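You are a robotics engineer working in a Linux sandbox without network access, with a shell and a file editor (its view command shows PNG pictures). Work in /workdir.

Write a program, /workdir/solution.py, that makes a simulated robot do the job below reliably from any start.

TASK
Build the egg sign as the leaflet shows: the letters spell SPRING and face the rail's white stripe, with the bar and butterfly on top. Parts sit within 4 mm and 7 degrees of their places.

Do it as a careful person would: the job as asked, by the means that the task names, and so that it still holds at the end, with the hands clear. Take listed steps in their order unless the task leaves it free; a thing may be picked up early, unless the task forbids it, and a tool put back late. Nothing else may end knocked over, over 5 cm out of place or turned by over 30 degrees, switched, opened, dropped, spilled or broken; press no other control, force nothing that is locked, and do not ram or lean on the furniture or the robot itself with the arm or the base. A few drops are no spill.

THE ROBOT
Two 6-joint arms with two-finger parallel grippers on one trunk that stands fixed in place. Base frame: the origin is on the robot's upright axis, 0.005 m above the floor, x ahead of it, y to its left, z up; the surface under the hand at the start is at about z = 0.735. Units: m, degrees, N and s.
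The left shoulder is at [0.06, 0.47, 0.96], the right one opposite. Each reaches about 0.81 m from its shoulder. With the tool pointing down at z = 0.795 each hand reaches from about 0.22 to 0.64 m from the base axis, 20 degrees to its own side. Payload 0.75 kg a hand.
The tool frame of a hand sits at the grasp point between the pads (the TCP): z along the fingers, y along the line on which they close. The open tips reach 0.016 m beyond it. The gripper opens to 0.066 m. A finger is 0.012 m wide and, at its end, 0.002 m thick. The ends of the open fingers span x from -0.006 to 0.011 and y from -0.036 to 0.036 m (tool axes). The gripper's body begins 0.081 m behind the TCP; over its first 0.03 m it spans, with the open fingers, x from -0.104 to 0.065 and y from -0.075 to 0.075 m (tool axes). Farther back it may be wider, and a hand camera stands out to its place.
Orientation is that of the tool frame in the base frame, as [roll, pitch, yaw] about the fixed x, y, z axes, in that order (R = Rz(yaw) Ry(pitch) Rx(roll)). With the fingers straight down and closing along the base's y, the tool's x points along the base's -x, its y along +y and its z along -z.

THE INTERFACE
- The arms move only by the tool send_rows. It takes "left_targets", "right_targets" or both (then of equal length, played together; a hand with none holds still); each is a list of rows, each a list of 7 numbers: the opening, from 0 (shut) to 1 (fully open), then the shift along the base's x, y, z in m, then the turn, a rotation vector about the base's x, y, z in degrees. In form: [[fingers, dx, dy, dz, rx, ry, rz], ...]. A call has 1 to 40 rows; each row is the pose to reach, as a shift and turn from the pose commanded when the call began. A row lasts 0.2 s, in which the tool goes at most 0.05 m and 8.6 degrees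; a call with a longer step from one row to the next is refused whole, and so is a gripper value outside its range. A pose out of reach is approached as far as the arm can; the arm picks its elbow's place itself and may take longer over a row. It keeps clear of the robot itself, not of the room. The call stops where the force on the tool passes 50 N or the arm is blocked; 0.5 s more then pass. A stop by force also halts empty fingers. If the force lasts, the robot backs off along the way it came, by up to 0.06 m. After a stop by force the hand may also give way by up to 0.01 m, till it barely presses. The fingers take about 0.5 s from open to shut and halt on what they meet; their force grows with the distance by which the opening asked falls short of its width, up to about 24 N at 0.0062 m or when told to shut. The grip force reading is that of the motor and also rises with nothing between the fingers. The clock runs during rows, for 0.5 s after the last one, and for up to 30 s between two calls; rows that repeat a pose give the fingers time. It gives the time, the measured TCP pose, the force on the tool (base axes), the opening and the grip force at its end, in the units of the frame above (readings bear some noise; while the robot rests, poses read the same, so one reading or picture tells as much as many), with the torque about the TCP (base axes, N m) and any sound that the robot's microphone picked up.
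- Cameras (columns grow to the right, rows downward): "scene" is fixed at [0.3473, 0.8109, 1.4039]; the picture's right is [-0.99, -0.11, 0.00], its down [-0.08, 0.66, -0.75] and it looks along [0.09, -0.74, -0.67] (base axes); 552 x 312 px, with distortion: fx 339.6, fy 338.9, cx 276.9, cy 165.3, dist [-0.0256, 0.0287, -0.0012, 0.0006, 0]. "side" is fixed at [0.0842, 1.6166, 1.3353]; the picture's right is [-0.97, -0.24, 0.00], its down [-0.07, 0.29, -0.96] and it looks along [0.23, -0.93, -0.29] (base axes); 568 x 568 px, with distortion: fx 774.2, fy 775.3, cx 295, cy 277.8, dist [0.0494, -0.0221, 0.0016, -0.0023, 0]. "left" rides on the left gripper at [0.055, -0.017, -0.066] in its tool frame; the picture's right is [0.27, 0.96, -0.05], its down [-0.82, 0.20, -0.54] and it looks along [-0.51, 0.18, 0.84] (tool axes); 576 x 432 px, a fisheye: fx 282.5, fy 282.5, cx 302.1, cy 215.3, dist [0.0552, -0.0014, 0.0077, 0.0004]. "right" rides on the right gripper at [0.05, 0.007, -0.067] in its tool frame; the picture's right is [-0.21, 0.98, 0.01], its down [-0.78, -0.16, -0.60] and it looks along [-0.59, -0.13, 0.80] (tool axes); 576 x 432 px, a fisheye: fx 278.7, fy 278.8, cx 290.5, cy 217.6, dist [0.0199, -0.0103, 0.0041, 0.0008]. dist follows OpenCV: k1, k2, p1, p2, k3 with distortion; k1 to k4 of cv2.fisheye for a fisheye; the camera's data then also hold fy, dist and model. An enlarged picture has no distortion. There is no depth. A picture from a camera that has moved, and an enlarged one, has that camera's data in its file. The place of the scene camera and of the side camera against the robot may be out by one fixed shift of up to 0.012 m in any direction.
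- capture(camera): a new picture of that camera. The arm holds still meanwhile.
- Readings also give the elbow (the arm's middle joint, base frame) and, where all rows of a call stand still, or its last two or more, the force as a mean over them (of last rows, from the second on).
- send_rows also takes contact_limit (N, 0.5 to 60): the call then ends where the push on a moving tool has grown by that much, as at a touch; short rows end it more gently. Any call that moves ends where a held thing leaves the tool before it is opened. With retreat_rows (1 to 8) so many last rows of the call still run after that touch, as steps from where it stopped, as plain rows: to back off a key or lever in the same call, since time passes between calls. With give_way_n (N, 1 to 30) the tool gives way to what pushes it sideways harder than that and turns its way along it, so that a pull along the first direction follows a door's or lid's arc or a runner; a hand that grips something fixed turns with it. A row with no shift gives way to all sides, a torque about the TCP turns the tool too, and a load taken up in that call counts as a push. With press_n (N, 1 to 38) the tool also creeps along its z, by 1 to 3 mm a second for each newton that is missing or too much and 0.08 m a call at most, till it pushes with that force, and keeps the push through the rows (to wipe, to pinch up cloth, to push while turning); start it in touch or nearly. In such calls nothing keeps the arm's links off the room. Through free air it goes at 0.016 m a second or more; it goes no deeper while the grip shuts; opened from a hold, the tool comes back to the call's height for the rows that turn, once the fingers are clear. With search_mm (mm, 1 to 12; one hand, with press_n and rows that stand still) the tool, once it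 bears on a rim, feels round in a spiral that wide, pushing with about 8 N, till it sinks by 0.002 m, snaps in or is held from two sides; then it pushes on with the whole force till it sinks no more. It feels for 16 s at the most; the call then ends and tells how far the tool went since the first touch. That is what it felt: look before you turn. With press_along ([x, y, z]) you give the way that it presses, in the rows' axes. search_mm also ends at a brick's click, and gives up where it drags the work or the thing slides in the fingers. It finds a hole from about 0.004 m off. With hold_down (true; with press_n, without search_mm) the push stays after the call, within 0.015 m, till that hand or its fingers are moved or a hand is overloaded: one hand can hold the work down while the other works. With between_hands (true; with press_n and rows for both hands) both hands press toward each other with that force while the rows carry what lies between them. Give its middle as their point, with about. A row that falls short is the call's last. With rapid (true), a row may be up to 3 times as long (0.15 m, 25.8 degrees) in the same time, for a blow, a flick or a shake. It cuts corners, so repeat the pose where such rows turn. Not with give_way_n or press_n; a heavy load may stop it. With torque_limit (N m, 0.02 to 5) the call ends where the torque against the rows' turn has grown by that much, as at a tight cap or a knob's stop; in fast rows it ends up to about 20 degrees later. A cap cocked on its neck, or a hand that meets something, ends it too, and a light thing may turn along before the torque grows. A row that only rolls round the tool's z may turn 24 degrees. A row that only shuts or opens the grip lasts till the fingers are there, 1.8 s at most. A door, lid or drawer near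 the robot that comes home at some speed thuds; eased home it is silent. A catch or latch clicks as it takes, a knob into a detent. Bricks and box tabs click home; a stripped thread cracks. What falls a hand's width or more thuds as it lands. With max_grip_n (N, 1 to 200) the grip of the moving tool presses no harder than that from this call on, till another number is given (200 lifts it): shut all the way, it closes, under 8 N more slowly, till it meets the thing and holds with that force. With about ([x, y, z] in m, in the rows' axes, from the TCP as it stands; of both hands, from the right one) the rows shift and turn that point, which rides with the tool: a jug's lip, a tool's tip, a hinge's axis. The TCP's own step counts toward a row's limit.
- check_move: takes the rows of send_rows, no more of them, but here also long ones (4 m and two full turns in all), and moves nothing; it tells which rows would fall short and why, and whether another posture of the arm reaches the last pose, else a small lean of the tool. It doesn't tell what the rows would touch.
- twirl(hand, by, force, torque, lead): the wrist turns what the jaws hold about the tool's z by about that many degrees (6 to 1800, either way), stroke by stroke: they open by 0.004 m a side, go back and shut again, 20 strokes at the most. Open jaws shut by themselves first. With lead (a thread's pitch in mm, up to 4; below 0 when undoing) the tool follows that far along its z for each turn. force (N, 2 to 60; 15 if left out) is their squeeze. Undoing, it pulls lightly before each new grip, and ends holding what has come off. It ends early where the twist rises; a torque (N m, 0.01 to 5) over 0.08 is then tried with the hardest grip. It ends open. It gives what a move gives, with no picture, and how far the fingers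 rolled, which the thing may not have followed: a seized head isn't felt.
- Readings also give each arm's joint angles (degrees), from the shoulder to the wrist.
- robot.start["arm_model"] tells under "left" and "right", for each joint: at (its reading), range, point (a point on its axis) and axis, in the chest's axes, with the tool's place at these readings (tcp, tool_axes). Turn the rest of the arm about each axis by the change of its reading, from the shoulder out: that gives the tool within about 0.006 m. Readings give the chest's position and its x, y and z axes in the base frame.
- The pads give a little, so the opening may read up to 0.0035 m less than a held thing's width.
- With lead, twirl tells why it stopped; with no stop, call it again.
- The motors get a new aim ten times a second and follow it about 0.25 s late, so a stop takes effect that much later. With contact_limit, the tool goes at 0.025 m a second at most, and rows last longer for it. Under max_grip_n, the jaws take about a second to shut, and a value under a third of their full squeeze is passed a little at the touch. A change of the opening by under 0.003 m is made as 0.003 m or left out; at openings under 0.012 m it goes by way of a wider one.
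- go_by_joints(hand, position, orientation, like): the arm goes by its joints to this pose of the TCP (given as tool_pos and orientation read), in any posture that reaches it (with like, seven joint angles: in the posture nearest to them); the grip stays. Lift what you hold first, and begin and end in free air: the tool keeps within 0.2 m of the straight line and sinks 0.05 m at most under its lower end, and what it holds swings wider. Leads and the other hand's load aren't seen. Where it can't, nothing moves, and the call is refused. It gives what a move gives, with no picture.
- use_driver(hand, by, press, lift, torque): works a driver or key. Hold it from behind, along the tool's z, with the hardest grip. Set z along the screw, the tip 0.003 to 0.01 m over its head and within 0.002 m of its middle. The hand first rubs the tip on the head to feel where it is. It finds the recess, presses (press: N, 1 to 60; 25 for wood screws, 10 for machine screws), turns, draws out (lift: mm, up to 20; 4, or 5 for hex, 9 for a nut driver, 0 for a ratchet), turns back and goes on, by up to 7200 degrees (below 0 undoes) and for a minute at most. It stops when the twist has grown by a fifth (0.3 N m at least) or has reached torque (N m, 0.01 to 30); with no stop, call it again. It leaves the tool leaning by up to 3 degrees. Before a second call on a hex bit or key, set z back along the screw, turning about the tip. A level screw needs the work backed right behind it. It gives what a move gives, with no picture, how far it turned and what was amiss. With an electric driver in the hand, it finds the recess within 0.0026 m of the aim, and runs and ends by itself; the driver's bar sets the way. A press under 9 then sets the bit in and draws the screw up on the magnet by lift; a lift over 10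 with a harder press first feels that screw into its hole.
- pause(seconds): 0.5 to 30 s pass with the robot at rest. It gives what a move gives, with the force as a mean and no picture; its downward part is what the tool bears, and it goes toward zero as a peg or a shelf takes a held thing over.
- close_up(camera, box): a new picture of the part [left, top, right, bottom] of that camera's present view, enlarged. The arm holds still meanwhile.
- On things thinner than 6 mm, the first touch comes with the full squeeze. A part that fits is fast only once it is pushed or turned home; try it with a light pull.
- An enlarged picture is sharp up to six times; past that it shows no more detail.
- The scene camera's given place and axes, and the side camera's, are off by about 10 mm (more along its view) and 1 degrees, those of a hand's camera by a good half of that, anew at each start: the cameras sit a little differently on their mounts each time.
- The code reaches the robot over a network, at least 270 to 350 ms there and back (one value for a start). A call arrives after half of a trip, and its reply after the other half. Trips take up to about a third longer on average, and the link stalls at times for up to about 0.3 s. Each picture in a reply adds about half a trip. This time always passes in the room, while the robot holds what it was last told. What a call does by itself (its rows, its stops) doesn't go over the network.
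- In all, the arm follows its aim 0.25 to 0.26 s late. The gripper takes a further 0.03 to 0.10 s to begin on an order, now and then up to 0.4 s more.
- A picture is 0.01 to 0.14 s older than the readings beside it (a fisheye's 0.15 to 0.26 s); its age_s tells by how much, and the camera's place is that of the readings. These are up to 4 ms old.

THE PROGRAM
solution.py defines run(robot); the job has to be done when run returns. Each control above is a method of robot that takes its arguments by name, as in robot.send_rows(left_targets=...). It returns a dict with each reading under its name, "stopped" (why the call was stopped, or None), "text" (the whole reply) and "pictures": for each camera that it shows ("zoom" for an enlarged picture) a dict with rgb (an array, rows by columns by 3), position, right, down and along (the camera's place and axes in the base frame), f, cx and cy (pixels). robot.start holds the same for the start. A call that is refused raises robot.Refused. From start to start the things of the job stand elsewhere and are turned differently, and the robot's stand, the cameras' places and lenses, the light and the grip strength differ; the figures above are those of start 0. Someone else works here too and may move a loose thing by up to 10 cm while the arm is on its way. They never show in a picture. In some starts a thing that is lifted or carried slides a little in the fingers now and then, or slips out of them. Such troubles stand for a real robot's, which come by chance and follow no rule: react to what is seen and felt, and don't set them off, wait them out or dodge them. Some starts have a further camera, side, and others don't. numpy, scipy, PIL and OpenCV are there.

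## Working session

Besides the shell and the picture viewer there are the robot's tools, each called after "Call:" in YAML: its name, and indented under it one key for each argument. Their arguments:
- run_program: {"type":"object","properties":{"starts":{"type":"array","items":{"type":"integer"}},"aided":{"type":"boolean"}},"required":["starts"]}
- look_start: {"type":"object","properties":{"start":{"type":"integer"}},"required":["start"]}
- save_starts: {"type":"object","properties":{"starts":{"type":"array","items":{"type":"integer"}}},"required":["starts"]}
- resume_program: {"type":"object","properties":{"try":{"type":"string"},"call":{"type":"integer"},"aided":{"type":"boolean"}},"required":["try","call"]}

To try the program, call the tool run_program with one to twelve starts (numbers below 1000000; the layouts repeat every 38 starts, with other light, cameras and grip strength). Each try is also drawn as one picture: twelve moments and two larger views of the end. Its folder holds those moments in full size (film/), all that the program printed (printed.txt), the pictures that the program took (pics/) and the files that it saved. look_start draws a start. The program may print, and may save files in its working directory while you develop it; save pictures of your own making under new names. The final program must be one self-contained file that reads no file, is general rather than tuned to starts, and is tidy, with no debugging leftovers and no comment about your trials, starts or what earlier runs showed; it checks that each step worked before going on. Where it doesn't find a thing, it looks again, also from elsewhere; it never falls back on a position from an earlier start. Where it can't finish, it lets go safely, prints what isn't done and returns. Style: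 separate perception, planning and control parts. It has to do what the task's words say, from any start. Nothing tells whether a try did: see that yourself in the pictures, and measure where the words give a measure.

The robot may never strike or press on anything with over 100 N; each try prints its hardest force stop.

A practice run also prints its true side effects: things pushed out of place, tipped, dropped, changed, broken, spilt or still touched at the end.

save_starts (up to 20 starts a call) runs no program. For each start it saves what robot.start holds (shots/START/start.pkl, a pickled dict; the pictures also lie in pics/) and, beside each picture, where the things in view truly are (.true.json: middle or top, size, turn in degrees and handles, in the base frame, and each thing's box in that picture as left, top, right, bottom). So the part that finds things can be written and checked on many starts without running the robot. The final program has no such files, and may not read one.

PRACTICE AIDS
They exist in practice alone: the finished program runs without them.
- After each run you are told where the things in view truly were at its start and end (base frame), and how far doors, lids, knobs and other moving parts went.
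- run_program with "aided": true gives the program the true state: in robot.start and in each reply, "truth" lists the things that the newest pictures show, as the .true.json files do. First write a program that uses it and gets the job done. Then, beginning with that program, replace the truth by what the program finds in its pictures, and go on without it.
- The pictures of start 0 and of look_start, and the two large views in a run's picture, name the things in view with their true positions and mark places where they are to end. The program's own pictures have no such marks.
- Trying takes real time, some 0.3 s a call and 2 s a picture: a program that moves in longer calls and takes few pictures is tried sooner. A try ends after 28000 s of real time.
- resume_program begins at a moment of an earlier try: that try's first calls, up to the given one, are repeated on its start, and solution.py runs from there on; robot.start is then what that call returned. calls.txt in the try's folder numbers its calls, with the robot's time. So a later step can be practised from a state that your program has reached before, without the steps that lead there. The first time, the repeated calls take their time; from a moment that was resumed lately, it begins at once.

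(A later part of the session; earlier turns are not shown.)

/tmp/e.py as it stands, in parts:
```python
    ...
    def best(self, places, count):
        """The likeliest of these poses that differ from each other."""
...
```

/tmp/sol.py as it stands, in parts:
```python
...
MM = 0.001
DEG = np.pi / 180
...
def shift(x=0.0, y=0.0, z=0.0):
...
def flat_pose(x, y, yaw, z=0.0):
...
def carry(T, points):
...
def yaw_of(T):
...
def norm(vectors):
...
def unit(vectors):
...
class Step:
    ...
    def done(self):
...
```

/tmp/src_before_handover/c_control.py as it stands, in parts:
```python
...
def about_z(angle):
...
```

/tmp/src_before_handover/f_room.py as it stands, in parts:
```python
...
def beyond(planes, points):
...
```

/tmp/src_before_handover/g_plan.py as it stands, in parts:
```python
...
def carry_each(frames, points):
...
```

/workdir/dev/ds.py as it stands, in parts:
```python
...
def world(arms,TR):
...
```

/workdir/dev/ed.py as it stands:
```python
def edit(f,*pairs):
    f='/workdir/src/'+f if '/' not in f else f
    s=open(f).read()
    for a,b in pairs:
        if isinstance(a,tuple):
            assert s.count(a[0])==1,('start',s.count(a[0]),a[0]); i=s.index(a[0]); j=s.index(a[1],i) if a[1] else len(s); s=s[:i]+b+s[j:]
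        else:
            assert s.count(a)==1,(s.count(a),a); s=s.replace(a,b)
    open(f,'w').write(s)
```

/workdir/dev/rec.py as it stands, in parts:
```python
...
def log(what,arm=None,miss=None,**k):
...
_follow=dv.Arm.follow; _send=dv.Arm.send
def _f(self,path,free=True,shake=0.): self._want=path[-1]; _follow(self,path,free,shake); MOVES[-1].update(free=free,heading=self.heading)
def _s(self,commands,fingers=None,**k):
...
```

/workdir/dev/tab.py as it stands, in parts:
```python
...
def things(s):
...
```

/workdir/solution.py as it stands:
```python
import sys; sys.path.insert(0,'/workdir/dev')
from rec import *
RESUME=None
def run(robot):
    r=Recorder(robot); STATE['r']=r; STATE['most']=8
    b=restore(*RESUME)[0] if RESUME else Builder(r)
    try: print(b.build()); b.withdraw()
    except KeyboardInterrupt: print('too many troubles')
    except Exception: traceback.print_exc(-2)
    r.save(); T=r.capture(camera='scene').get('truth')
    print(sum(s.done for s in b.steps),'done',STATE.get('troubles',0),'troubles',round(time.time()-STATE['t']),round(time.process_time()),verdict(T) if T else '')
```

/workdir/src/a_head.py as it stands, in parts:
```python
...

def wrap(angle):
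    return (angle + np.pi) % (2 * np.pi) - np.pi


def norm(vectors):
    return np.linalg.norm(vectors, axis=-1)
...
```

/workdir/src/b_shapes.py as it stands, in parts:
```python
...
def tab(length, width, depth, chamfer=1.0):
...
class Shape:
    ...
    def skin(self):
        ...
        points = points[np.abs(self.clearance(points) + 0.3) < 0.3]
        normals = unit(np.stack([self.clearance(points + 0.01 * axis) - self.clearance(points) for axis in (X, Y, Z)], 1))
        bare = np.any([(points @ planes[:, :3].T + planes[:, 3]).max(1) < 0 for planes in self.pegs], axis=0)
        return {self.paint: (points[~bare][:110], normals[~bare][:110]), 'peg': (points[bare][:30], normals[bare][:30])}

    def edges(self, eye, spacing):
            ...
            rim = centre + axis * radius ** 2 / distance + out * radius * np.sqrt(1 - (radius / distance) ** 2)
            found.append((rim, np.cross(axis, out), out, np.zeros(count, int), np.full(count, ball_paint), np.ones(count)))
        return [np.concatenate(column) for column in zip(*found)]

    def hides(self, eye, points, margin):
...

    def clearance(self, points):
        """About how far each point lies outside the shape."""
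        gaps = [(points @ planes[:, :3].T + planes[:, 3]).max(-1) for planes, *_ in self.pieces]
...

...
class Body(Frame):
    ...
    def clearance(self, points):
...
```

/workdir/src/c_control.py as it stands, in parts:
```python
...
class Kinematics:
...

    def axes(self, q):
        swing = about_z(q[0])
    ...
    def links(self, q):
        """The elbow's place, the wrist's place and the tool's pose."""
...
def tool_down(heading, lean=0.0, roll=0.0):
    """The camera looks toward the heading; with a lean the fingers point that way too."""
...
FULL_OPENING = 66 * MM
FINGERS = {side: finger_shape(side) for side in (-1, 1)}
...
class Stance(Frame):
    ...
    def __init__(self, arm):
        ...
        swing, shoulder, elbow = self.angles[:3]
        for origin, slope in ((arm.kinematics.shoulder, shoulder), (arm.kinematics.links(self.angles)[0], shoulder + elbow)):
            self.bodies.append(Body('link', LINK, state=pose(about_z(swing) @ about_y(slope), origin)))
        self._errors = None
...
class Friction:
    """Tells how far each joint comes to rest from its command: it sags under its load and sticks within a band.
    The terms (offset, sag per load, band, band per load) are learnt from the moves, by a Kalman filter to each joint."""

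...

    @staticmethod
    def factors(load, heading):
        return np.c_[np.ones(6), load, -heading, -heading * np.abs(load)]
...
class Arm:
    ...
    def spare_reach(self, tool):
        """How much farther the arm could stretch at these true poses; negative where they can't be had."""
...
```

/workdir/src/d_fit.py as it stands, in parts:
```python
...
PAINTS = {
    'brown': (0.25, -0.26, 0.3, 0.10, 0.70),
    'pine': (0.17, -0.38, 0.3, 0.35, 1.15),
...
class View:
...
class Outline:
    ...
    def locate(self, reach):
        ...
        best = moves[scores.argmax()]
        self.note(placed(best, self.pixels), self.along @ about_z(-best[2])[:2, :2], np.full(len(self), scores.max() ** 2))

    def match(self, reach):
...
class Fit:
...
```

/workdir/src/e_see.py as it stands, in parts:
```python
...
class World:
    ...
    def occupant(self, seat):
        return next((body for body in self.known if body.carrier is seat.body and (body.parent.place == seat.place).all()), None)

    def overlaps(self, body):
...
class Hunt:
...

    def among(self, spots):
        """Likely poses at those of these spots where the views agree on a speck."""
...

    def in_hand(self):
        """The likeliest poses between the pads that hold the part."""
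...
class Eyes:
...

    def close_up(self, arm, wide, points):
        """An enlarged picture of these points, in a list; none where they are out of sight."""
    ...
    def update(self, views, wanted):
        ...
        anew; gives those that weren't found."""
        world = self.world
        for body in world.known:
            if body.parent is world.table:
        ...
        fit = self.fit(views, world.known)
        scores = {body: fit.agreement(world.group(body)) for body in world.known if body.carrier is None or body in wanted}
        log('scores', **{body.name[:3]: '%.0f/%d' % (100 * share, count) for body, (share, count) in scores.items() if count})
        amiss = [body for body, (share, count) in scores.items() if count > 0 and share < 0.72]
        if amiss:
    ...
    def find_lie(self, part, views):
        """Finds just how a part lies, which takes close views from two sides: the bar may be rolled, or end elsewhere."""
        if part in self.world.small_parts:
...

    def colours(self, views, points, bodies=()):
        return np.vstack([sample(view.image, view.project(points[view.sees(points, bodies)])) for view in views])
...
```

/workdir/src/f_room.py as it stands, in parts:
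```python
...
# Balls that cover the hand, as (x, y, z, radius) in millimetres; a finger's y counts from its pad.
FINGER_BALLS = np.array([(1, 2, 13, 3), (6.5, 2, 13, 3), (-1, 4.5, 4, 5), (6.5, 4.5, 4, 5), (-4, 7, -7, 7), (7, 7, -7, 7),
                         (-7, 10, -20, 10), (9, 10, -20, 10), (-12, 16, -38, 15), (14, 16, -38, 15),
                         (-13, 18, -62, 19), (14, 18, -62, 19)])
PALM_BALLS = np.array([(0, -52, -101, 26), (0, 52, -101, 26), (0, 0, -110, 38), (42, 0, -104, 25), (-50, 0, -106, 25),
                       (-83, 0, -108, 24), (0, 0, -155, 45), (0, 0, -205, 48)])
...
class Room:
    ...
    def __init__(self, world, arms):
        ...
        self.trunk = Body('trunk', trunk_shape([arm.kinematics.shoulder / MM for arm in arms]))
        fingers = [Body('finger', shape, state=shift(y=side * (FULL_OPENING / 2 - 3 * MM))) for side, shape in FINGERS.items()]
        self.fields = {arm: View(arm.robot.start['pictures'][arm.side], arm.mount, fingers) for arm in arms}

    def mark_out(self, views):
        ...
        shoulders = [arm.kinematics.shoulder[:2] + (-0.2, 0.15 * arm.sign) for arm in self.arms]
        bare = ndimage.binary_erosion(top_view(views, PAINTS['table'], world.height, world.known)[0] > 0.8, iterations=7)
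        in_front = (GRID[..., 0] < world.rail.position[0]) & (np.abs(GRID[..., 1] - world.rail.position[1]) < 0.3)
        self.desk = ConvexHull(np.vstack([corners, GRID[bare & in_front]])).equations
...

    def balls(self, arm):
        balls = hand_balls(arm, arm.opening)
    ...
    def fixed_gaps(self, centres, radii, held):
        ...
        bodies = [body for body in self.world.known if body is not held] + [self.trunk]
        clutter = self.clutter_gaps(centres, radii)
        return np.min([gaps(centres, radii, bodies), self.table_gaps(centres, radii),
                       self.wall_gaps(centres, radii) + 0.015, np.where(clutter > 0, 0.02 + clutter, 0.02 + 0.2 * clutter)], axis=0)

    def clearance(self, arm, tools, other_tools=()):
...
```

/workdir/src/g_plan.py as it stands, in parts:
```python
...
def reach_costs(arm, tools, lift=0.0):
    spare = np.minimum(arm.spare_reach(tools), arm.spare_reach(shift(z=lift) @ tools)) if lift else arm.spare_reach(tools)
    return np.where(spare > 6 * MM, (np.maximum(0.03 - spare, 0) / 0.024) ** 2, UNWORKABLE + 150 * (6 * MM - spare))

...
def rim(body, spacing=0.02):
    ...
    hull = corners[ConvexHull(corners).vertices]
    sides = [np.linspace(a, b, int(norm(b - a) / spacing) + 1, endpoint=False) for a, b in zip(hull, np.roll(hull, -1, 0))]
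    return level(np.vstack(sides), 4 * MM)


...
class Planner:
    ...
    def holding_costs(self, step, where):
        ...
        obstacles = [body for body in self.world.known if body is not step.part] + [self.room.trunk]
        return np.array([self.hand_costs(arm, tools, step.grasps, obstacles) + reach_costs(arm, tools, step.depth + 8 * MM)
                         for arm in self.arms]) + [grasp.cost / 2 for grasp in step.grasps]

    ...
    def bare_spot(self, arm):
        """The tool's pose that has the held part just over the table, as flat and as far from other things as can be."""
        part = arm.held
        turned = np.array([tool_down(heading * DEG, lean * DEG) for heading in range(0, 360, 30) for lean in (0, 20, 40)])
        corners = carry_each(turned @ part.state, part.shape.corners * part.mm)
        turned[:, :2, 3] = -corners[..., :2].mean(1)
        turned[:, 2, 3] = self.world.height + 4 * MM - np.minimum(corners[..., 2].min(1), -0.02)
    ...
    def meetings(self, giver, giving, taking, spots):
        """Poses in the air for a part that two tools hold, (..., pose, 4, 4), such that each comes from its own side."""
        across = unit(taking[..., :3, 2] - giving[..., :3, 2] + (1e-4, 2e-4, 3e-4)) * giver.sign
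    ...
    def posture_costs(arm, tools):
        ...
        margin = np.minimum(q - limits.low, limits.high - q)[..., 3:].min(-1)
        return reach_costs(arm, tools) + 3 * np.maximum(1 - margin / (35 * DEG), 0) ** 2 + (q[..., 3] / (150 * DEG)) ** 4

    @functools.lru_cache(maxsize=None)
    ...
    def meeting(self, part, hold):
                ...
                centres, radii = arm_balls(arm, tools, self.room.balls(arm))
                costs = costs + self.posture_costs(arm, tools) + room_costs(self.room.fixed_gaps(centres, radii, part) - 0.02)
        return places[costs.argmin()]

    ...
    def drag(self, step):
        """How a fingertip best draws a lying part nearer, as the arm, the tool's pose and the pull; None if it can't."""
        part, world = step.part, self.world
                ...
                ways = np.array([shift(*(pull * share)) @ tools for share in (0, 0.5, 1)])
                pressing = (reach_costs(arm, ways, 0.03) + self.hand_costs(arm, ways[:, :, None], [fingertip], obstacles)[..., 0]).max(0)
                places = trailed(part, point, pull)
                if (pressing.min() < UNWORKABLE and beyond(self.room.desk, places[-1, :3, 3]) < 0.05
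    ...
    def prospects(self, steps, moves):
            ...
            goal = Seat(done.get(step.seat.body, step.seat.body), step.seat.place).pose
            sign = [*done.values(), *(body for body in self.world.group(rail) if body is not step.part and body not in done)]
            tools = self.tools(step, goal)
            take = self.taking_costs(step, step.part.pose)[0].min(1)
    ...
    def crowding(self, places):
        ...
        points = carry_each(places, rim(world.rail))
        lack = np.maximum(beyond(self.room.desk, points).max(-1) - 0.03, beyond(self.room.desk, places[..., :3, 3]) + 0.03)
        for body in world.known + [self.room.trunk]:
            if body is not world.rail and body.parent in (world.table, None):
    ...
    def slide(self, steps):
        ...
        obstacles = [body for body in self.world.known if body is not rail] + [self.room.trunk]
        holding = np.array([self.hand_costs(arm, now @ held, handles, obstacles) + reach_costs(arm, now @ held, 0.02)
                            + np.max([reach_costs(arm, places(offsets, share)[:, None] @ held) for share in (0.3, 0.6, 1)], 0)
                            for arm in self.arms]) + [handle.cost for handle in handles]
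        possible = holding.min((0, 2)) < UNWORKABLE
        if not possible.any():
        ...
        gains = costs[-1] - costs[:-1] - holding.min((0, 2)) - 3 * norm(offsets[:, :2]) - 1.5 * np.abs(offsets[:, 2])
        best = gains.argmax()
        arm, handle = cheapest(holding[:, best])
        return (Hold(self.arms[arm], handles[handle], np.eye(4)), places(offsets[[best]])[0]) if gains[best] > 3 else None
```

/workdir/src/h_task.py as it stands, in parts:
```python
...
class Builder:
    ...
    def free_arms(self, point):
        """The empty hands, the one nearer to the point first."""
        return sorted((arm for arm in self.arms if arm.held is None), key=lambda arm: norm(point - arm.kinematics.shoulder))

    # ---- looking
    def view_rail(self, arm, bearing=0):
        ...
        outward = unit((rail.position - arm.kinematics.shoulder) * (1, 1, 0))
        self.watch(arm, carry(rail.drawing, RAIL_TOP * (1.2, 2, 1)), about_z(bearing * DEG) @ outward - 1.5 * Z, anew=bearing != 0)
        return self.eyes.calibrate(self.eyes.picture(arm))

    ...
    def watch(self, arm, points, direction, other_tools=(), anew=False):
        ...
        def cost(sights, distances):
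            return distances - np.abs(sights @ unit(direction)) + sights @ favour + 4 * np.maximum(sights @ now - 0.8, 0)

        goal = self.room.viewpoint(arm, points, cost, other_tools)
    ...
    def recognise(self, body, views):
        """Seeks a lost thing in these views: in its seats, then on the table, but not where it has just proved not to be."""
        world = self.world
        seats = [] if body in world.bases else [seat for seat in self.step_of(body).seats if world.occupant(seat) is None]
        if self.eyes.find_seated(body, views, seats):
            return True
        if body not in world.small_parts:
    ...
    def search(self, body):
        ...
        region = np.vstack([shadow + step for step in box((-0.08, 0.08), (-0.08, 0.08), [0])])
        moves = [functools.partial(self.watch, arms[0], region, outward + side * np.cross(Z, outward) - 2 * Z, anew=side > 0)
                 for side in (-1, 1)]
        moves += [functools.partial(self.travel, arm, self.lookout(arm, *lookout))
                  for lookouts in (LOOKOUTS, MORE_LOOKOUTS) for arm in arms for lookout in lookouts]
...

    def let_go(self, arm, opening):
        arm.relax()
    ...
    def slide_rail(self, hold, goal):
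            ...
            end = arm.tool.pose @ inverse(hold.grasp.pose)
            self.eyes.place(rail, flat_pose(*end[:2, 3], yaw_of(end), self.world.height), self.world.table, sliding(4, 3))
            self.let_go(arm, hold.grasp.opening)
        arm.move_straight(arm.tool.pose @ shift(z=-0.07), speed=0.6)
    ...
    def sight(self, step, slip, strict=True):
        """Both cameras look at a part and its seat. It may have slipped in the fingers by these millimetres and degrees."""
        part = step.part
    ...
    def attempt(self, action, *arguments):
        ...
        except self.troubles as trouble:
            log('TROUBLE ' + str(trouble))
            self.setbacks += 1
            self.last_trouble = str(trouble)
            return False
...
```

```bash
cd /workdir/dev && export OMP_NUM_THREADS=1 && cp -r ../src src_031 && sed -i '/dv.Room.walls/d' rec.py && python - <<'E'
from ed import edit
edit('b_shapes.py',
("""        normals = unit(np.stack([self.clearance(points + 0.01 * axis) - self.clearance(points) for axis in (X, Y, Z)], 1))
""","""        slopes = [self.clearance(points + 0.01 * axis) - self.clearance(points) for axis in (X, Y, Z)]
        normals = unit(np.stack(slopes, 1))
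"""),
("""            found.append((rim, np.cross(axis, out), out, np.zeros(count, int), np.full(count, ball_paint), np.ones(count)))
""","""            found.append((rim, np.cross(axis, out), out, np.zeros(count, int), np.full(count, ball_paint),
                          np.ones(count)))
"""))
edit('c_control.py',
("""        for origin, slope in ((arm.kinematics.shoulder, shoulder), (arm.kinematics.links(self.angles)[0], shoulder + elbow)):
""","""        origins = arm.kinematics.shoulder, arm.kinematics.links(self.angles)[0]
        for origin, slope in zip(origins, (shoulder, shoulder + elbow)):
"""),
("are learnt from the moves, by a Kalman filter to each joint.","are learnt from the moves by a Kalman filter."))
edit('d_fit.py',
("""        self.note(placed(best, self.pixels), self.along @ about_z(-best[2])[:2, :2], np.full(len(self), scores.max() ** 2))
""","""        along = self.along @ about_z(-best[2])[:2, :2]
        self.note(placed(best, self.pixels), along, np.full(len(self), scores.max() ** 2))
"""))
edit('e_see.py',
("""        return next((body for body in self.known if body.carrier is seat.body and (body.parent.place == seat.place).all()), None)
""","""        seated = [body for body in self.known if body.carrier is seat.body]
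        return next((body for body in seated if (body.parent.place == seat.place).all()), None)
"""),
("""        scores = {body: fit.agreement(world.group(body)) for body in world.known if body.carrier is None or body in wanted}
""","""        scores = {body: fit.agreement(world.group(body))
                  for body in world.known if body.carrier is None or body in wanted}
"""),
("Finds just how a part lies, which takes close views from two sides: the bar may be rolled, or end elsewhere.",
 "Finds just how a part lies, from close views of two sides: the bar may be rolled, or end elsewhere."),
(("""    def among(self, spots):""","    def in_hand("),'''    def nearness(self, points):
        return 1 / (1 + (norm((points - self.part.position)[:, :2]) / 0.3) ** 2)

    def among(self, spots):
        """Likely poses at those of these spots where the views agree on a speck, best near the part's last place."""
        places = []
        for paint in self.part.shape.skin:
            odds = self.nearness(spots) * sum(sample(cv2.blur(self.specks[view, paint], (5, 5)), view.project(spots))
                                              for view in self.views)
            for _ in range(5):
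                spot = spots[odds.argmax()]
                places.append(self.near(spot, paint))
                odds[norm(spots - spot) < 25 * MM] = -np.inf
        places = np.array(places)
        return places[np.argsort(-self.rate(places) * self.nearness(places[:, :3, 3]))[:5]]

'''))
edit('f_room.py',
(("FINGER_BALLS = ","PALM_BALLS ="),"""FINGER_BALLS = np.array([(1, 2, 13, 3), (6.5, 2, 13, 3), (-1, 4.5, 4, 5), (6.5, 4.5, 4, 5), (-4, 7, -7, 7),
                         (7, 7, -7, 7), (-7, 10, -20, 10), (9, 10, -20, 10), (-12, 16, -38, 15), (14, 16, -38, 15),
                         (-13, 18, -62, 19), (14, 18, -62, 19)])
"""),
("""        fingers = [Body('finger', shape, state=shift(y=side * (FULL_OPENING / 2 - 3 * MM))) for side, shape in FINGERS.items()]
""","""        fingers = [Body('finger', shape, state=shift(y=side * (FULL_OPENING / 2 - 3 * MM)))
                   for side, shape in FINGERS.items()]
"""),
("""        bare = ndimage.binary_erosion(top_view(views, PAINTS['table'], world.height, world.known)[0] > 0.8, iterations=7)
""","""        like_table = top_view(views, PAINTS['table'], world.height, world.known)[0]
        bare = ndimage.binary_erosion(like_table > 0.8, iterations=7)
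"""),
(("""        clutter = self.clutter_gaps(centres, radii)
        return np.min(""","\n    def clearance"),"""        clutter = self.clutter_gaps(centres, radii)
        return np.min([gaps(centres, radii, bodies), self.table_gaps(centres, radii),
                       0.015 + self.wall_gaps(centres, radii), 0.02 + np.maximum(clutter, 0.2 * clutter)], axis=0)
"""))
edit('g_plan.py',
("""    spare = np.minimum(arm.spare_reach(tools), arm.spare_reach(shift(z=lift) @ tools)) if lift else arm.spare_reach(tools)
""","""    spare = arm.spare_reach(tools)
    if lift:
        spare = np.minimum(spare, arm.spare_reach(shift(z=lift) @ tools))
"""),
("""    sides = [np.linspace(a, b, int(norm(b - a) / spacing) + 1, endpoint=False) for a, b in zip(hull, np.roll(hull, -1, 0))]
""","""    sides = [np.linspace(a, b, int(norm(b - a) / spacing) + 1, endpoint=False)
             for a, b in zip(hull, np.roll(hull, -1, 0))]
"""),
("""        return np.array([self.hand_costs(arm, tools, step.grasps, obstacles) + reach_costs(arm, tools, step.depth + 8 * MM)
""","""        lift = step.depth + 8 * MM
        return np.array([self.hand_costs(arm, tools, step.grasps, obstacles) + reach_costs(arm, tools, lift)
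"""),
("The tool's pose that has the held part just over the table, as flat and as far from other things as can be.",
 "The tool's pose that has the held part just over the table, lying flat and far from other things."),
("""        turned = np.array([tool_down(heading * DEG, lean * DEG) for heading in range(0, 360, 30) for lean in (0, 20, 40)])
""","""        turned = np.array([tool_down(heading * DEG, lean * DEG)
                           for heading in range(0, 360, 30) for lean in (0, 20, 40)])
"""),
("Poses in the air for a part that two tools hold, (..., pose, 4, 4), such that each comes from its own side.",
 "Poses in the air, (..., pose, 4, 4), for a part that two tools hold, each from its own side."),
("""        return reach_costs(arm, tools) + 3 * np.maximum(1 - margin / (35 * DEG), 0) ** 2 + (q[..., 3] / (150 * DEG)) ** 4
""","""        cramped = np.maximum(1 - margin / (35 * DEG), 0)
        return reach_costs(arm, tools) + 3 * cramped ** 2 + (q[..., 3] / (150 * DEG)) ** 4
"""),
("""                costs = costs + self.posture_costs(arm, tools) + room_costs(self.room.fixed_gaps(centres, radii, part) - 0.02)
""","""                costs += self.posture_costs(arm, tools) + room_costs(self.room.fixed_gaps(centres, radii, part) - 0.02)
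"""),
("How a fingertip best draws a lying part nearer, as the arm, the tool's pose and the pull; None if it can't.",
 "How a fingertip best draws a lying part nearer: the arm, the tool's pose and the pull, or None."),
("""                pressing = (reach_costs(arm, ways, 0.03) + self.hand_costs(arm, ways[:, :, None], [fingertip], obstacles)[..., 0]).max(0)
""","""                tight = self.hand_costs(arm, ways[:, :, None], [fingertip], obstacles)[..., 0]
                pressing = (reach_costs(arm, ways, 0.03) + tight).max(0)
"""),
("""            sign = [*done.values(), *(body for body in self.world.group(rail) if body is not step.part and body not in done)]
""","""            sign = [body for body in self.world.group(rail) if body is not step.part and body not in done]
            sign += done.values()
"""),
("""        lack = np.maximum(beyond(self.room.desk, points).max(-1) - 0.03, beyond(self.room.desk, places[..., :3, 3]) + 0.03)
""","""        lack = np.maximum(beyond(desk, points).max(-1) - 0.03, beyond(desk, places[..., :3, 3]) + 0.03)
"""),
("""        world = self.world
        points = carry_each(places, rim(world.rail))""","""        world, desk = self.world, self.room.desk
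        points = carry_each(places, rim(world.rail))"""),
(("""        holding = np.array([self.hand_costs(arm, now @ held""","        possible = holding"),
"""        on_the_way = np.array([places(offsets, share)[:, None] @ held for share in (0.3, 0.6, 1)])
        holding = np.array([self.hand_costs(arm, now @ held, handles, obstacles) + reach_costs(arm, now @ held, 0.02)
                            + reach_costs(arm, on_the_way).max(0) for arm in self.arms])
        holding += [handle.cost for handle in handles]
"""),
("""        best = gains.argmax()
""","""        best = gains.argmax()
        if gains[best] <= 3:
            return None
"""),
("""        return (Hold(self.arms[arm], handles[handle], np.eye(4)), places(offsets[[best]])[0]) if gains[best] > 3 else None
""","""        return Hold(self.arms[arm], handles[handle], np.eye(4)), places(offsets[[best]])[0]
"""))
edit('h_task.py',
("""        return sorted((arm for arm in self.arms if arm.held is None), key=lambda arm: norm(point - arm.kinematics.shoulder))
""","""        empty = [arm for arm in self.arms if arm.held is None]
        return sorted(empty, key=lambda arm: norm(point - arm.kinematics.shoulder))
"""),
("""        self.watch(arm, carry(rail.drawing, RAIL_TOP * (1.2, 2, 1)), about_z(bearing * DEG) @ outward - 1.5 * Z, anew=bearing != 0)
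""","""        direction = about_z(bearing * DEG) @ outward - 1.5 * Z
        self.watch(arm, carry(rail.drawing, RAIL_TOP * (1.2, 2, 1)), direction, anew=bearing != 0)
"""),
("""            return distances - np.abs(sights @ unit(direction)) + sights @ favour + 4 * np.maximum(sights @ now - 0.8, 0)
""","""            sameness = np.maximum(sights @ now - 0.8, 0)
            return distances - np.abs(sights @ unit(direction)) + sights @ favour + 4 * sameness
"""),
("Seeks a lost thing in these views: in its seats, then on the table, but not where it has just proved not to be.",
 "Seeks a lost thing in these views: in its seats, then on the table, except at false leads."),
("""        seats = [] if body in world.bases else [seat for seat in self.step_of(body).seats if world.occupant(seat) is None]
        if self.eyes.find_seated(body, views, seats):
""","""        seats = [] if body in world.bases else self.step_of(body).seats
        if self.eyes.find_seated(body, views, [seat for seat in seats if world.occupant(seat) is None]):
"""),
("""        moves = [functools.partial(self.watch, arms[0], region, outward + side * np.cross(Z, outward) - 2 * Z, anew=side > 0)
                 for side in (-1, 1)]
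""","""        moves = [functools.partial(self.watch, arms[0], region, outward + side * np.cross(Z, outward) - 2 * Z,
                                   anew=side > 0) for side in (-1, 1)]
"""),
("""            self.eyes.place(rail, flat_pose(*end[:2, 3], yaw_of(end), self.world.height), self.world.table, sliding(4, 3))
""","""            end = flat_pose(*end[:2, 3], yaw_of(end), self.world.height)
            self.eyes.place(rail, end, self.world.table, sliding(4, 3))
"""),
("Both cameras look at a part and its seat. It may have slipped in the fingers by these millimetres and degrees.",
 "Both cameras look at a part and its seat. It may have slipped by these millimetres and degrees."),
("""            log('TROUBLE ' + str(trouble))
""","""            log('TROUBLE ' + str(trouble))
            print('Setback: %s.' % trouble)
"""))
E
python build.py /tmp/sol.py
cat > unused.py <<'E'
import ast,re,sys,collections
src=open(sys.argv[1]).read(); t=ast.parse(src)
words=collections.Counter(n.id if isinstance(n,ast.Name) else n.attr for n in ast.walk(t) if isinstance(n,(ast.Name,ast.Attribute)) and isinstance(n.ctx,ast.Load))
for n in ast.walk(t):
    if isinstance(n,(ast.FunctionDef,ast.ClassDef)) and not words[n.name] and not n.name.startswith('__'): print('unused def',n.name,n.lineno)
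    if isinstance(n,ast.Attribute) and isinstance(n.ctx,ast.Store) and not words[n.attr]: print('unused attr',n.attr,n.lineno)
    if isinstance(n,(ast.Import,ast.ImportFrom)):
        for a in n.names:
            if not words[a.asname or a.name]: print('unused import',a.name)
    if isinstance(n,ast.FunctionDef):
        loads={m.id for m in ast.walk(n) if isinstance(m,ast.Name) and isinstance(m.ctx,ast.Load)}
        for m in ast.walk(n):
            if isinstance(m,ast.Name) and isinstance(m.ctx,ast.Store) and m.id not in loads and m.id!='_': print('unused local',m.id,m.lineno)
        for a in n.args.args:
            if a.arg not in loads and a.arg!='self': print('unused arg',n.name,a.arg)
        if n.args.args and n.args.args[0].arg=='self' and 'self' not in loads: print('no self',n.name)
for n in t.body:
    if isinstance(n,ast.Assign):
        for m in ast.walk(n.targets[0]):
            if isinstance(m,ast.Name) and not words[m.id]: print('unused const',m.id)
import builtins,symtable
top={s.get_name() for s in symtable.symtable(src,'x','exec').get_symbols() if s.is_assigned() or s.is_imported() or s.is_namespace()}
def go(tab):
    for s in tab.get_symbols():
        if s.is_global() and s.is_referenced() and s.get_name() not in top and not hasattr(builtins,s.get_name()): print('undefined',s.get_name(),tab.get_name())
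    for c in tab.get_children(): go(c)
go(symtable.symtable(src,'x','exec'))
E
python unused.py /tmp/sol.py; grep -n "self.heading\|\.heading" /tmp/sol.py
```

```text
2868 lines; 0 long
unused def wrap 112
no self axes
no self close_up
no self colours
no self balls
no self let_go
697:        self.heading = np.zeros(6)
785:        self.heading = np.where(heading == 0, self.heading, heading)
```

```bash
cd /workdir/dev && export OMP_NUM_THREADS=1 && python - <<'E'
from ed import edit
edit('a_head.py',("""def wrap(angle):
    return (angle + np.pi) % (2 * np.pi) - np.pi


""",""))
edit('c_control.py',("        self.heading = np.zeros(6)\n",""),("        self.heading = np.where(heading == 0, self.heading, heading)\n",""),
("    def axes(self, q):","    @staticmethod\n    def axes(q):"))
edit('e_see.py',("    def close_up(self, arm, wide, points):","    @staticmethod\n    def close_up(arm, wide, points):"),
("    def colours(self, views, points, bodies=()):","    @staticmethod\n    def colours(views, points, bodies=()):"))
edit('f_room.py',("    def balls(self, arm):","    @staticmethod\n    def balls(arm):"))
edit('h_task.py',("    def let_go(self, arm, opening):","    @staticmethod\n    def let_go(arm, opening):"))
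edit('/workdir/dev/rec.py',(",heading=self.heading)",")"))
E
python build.py /tmp/sol.py; python unused.py /tmp/sol.py; grep -h '#\|"""' ../src/b_shapes.py ../src/d_fit.py | cut -c1-130
```

```text
2867 lines; 0 long
# ====================================================================== geometry: shapes
# The kit is drawn in millimetres at its nominal size; its true scale is measured at each start.
# An upright part has its origin in the middle of the shoulder on which it stands. The rail's
# stripe and an egg's letter lie toward -y.
    """Convex pieces, balls and marks, which together tell what edges a camera sees.
    `strip` is a narrow strip of paint along x, as its y and width; seen from afar its edges blur away."""
        """Without a paint the piece only hides things; without a foot its lowest edges are left out."""
        """A hole (shade -1) or a light patch (shade +1) in a face whose paint is `ground`."""
        """Points well inside the shape, at which its paint shows."""
        """Balls as thick as the shape that fill it: their centres and their radius."""
        """Points spread over the surface, and their normals: of the painted body and of the bare pegs."""
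        """Points on the edges that face the eye: place, direction, side away from the paint, shade, paint and
        worth. Points on a long edge are worth less, as they still agree when the shape has slid along it."""
        """Which points lie behind or in the shape, grown by the margin."""
        """About how far each point lies outside the shape."""
# The hand is drawn in its tool frame. A finger's sections are (z, least x, most x, inner y, outer y).
    """The beam and the two sockets on which the arms stand, with the margin that the robot keeps round them."""
        """The body in whose seat this one stands."""
        """The length of one millimetre of the drawing."""
        """Carries points of the drawing into the base frame."""
    """A place on a body at which a part can stand."""
# ====================================================================== perception: pictures and edges
# Each paint: log(red / green), log(blue / green), how far its hue may be off, and its least and most
# brightness against the table's. These are first guesses; each body's own paint is measured once it is found.
    """From 0 to 1; `paint` is a row of PAINTS, or an array of rows."""
    """The colour of the light, nearly grey surface that fills most of a wide picture."""
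    """A picture with its lens and the frame of its camera. Colours are given against the table's."""
        """What the table's colour would be in this enlarged picture, judged by the wide one."""
        """In the camera's axes."""
        """Which points are in the picture and hidden neither by these bodies nor by the hands."""
    """The edges of one body that one view should show, and where it does show them."""
        """How much pairs of colours, (..., edge point, 3), look like the two sides of these edges."""
        """Keeps where the edges were found, as the planes through them and the camera."""
        """Seeks the outline as a whole, shifted by up to `reach` pixels and turned a little: first in rough steps,
        then more finely round the best places."""
        """Seeks each edge point by itself, within `reach` pixels."""
        """Which edge points the picture shows where they should be."""
        """How much each edge point has the body's paint on both sides, so that it may be there and not show."""
        """The matrix that turns the relative pose into the misses, in pixels."""
    """All that perception estimates (calibration, scale, poses), with its joint covariance.
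    Each fit to new pictures is one step of an iterated Kalman filter."""
        """Adds to the uncertainty of something, along its own axes or the given ones, or begins to estimate it."""
        """Notes that a body's place was taken from a camera, and so is off by as much as the camera is."""
        """How the outlines' relative poses change with each estimated number."""
    """Moves a belief so that each body lies on its edges in its view."""
        """Sets out from where an outline was drawn under another belief."""
        """How many pixels from where it is expected each outline may lie."""
        """One robust least-squares step toward the edges that were found."""
        """The share of these bodies' edge points that are where they should be, and how many were looked at."""
```

```bash
cd /workdir && python dev/build.py && cp solution.py dev/sol_032.py && python -c "import solution" && rm -rf __pycache__ && ls
```

```text
2867 lines; 0 long
dev
pics
runs
shots
solution.py
src
start0
```

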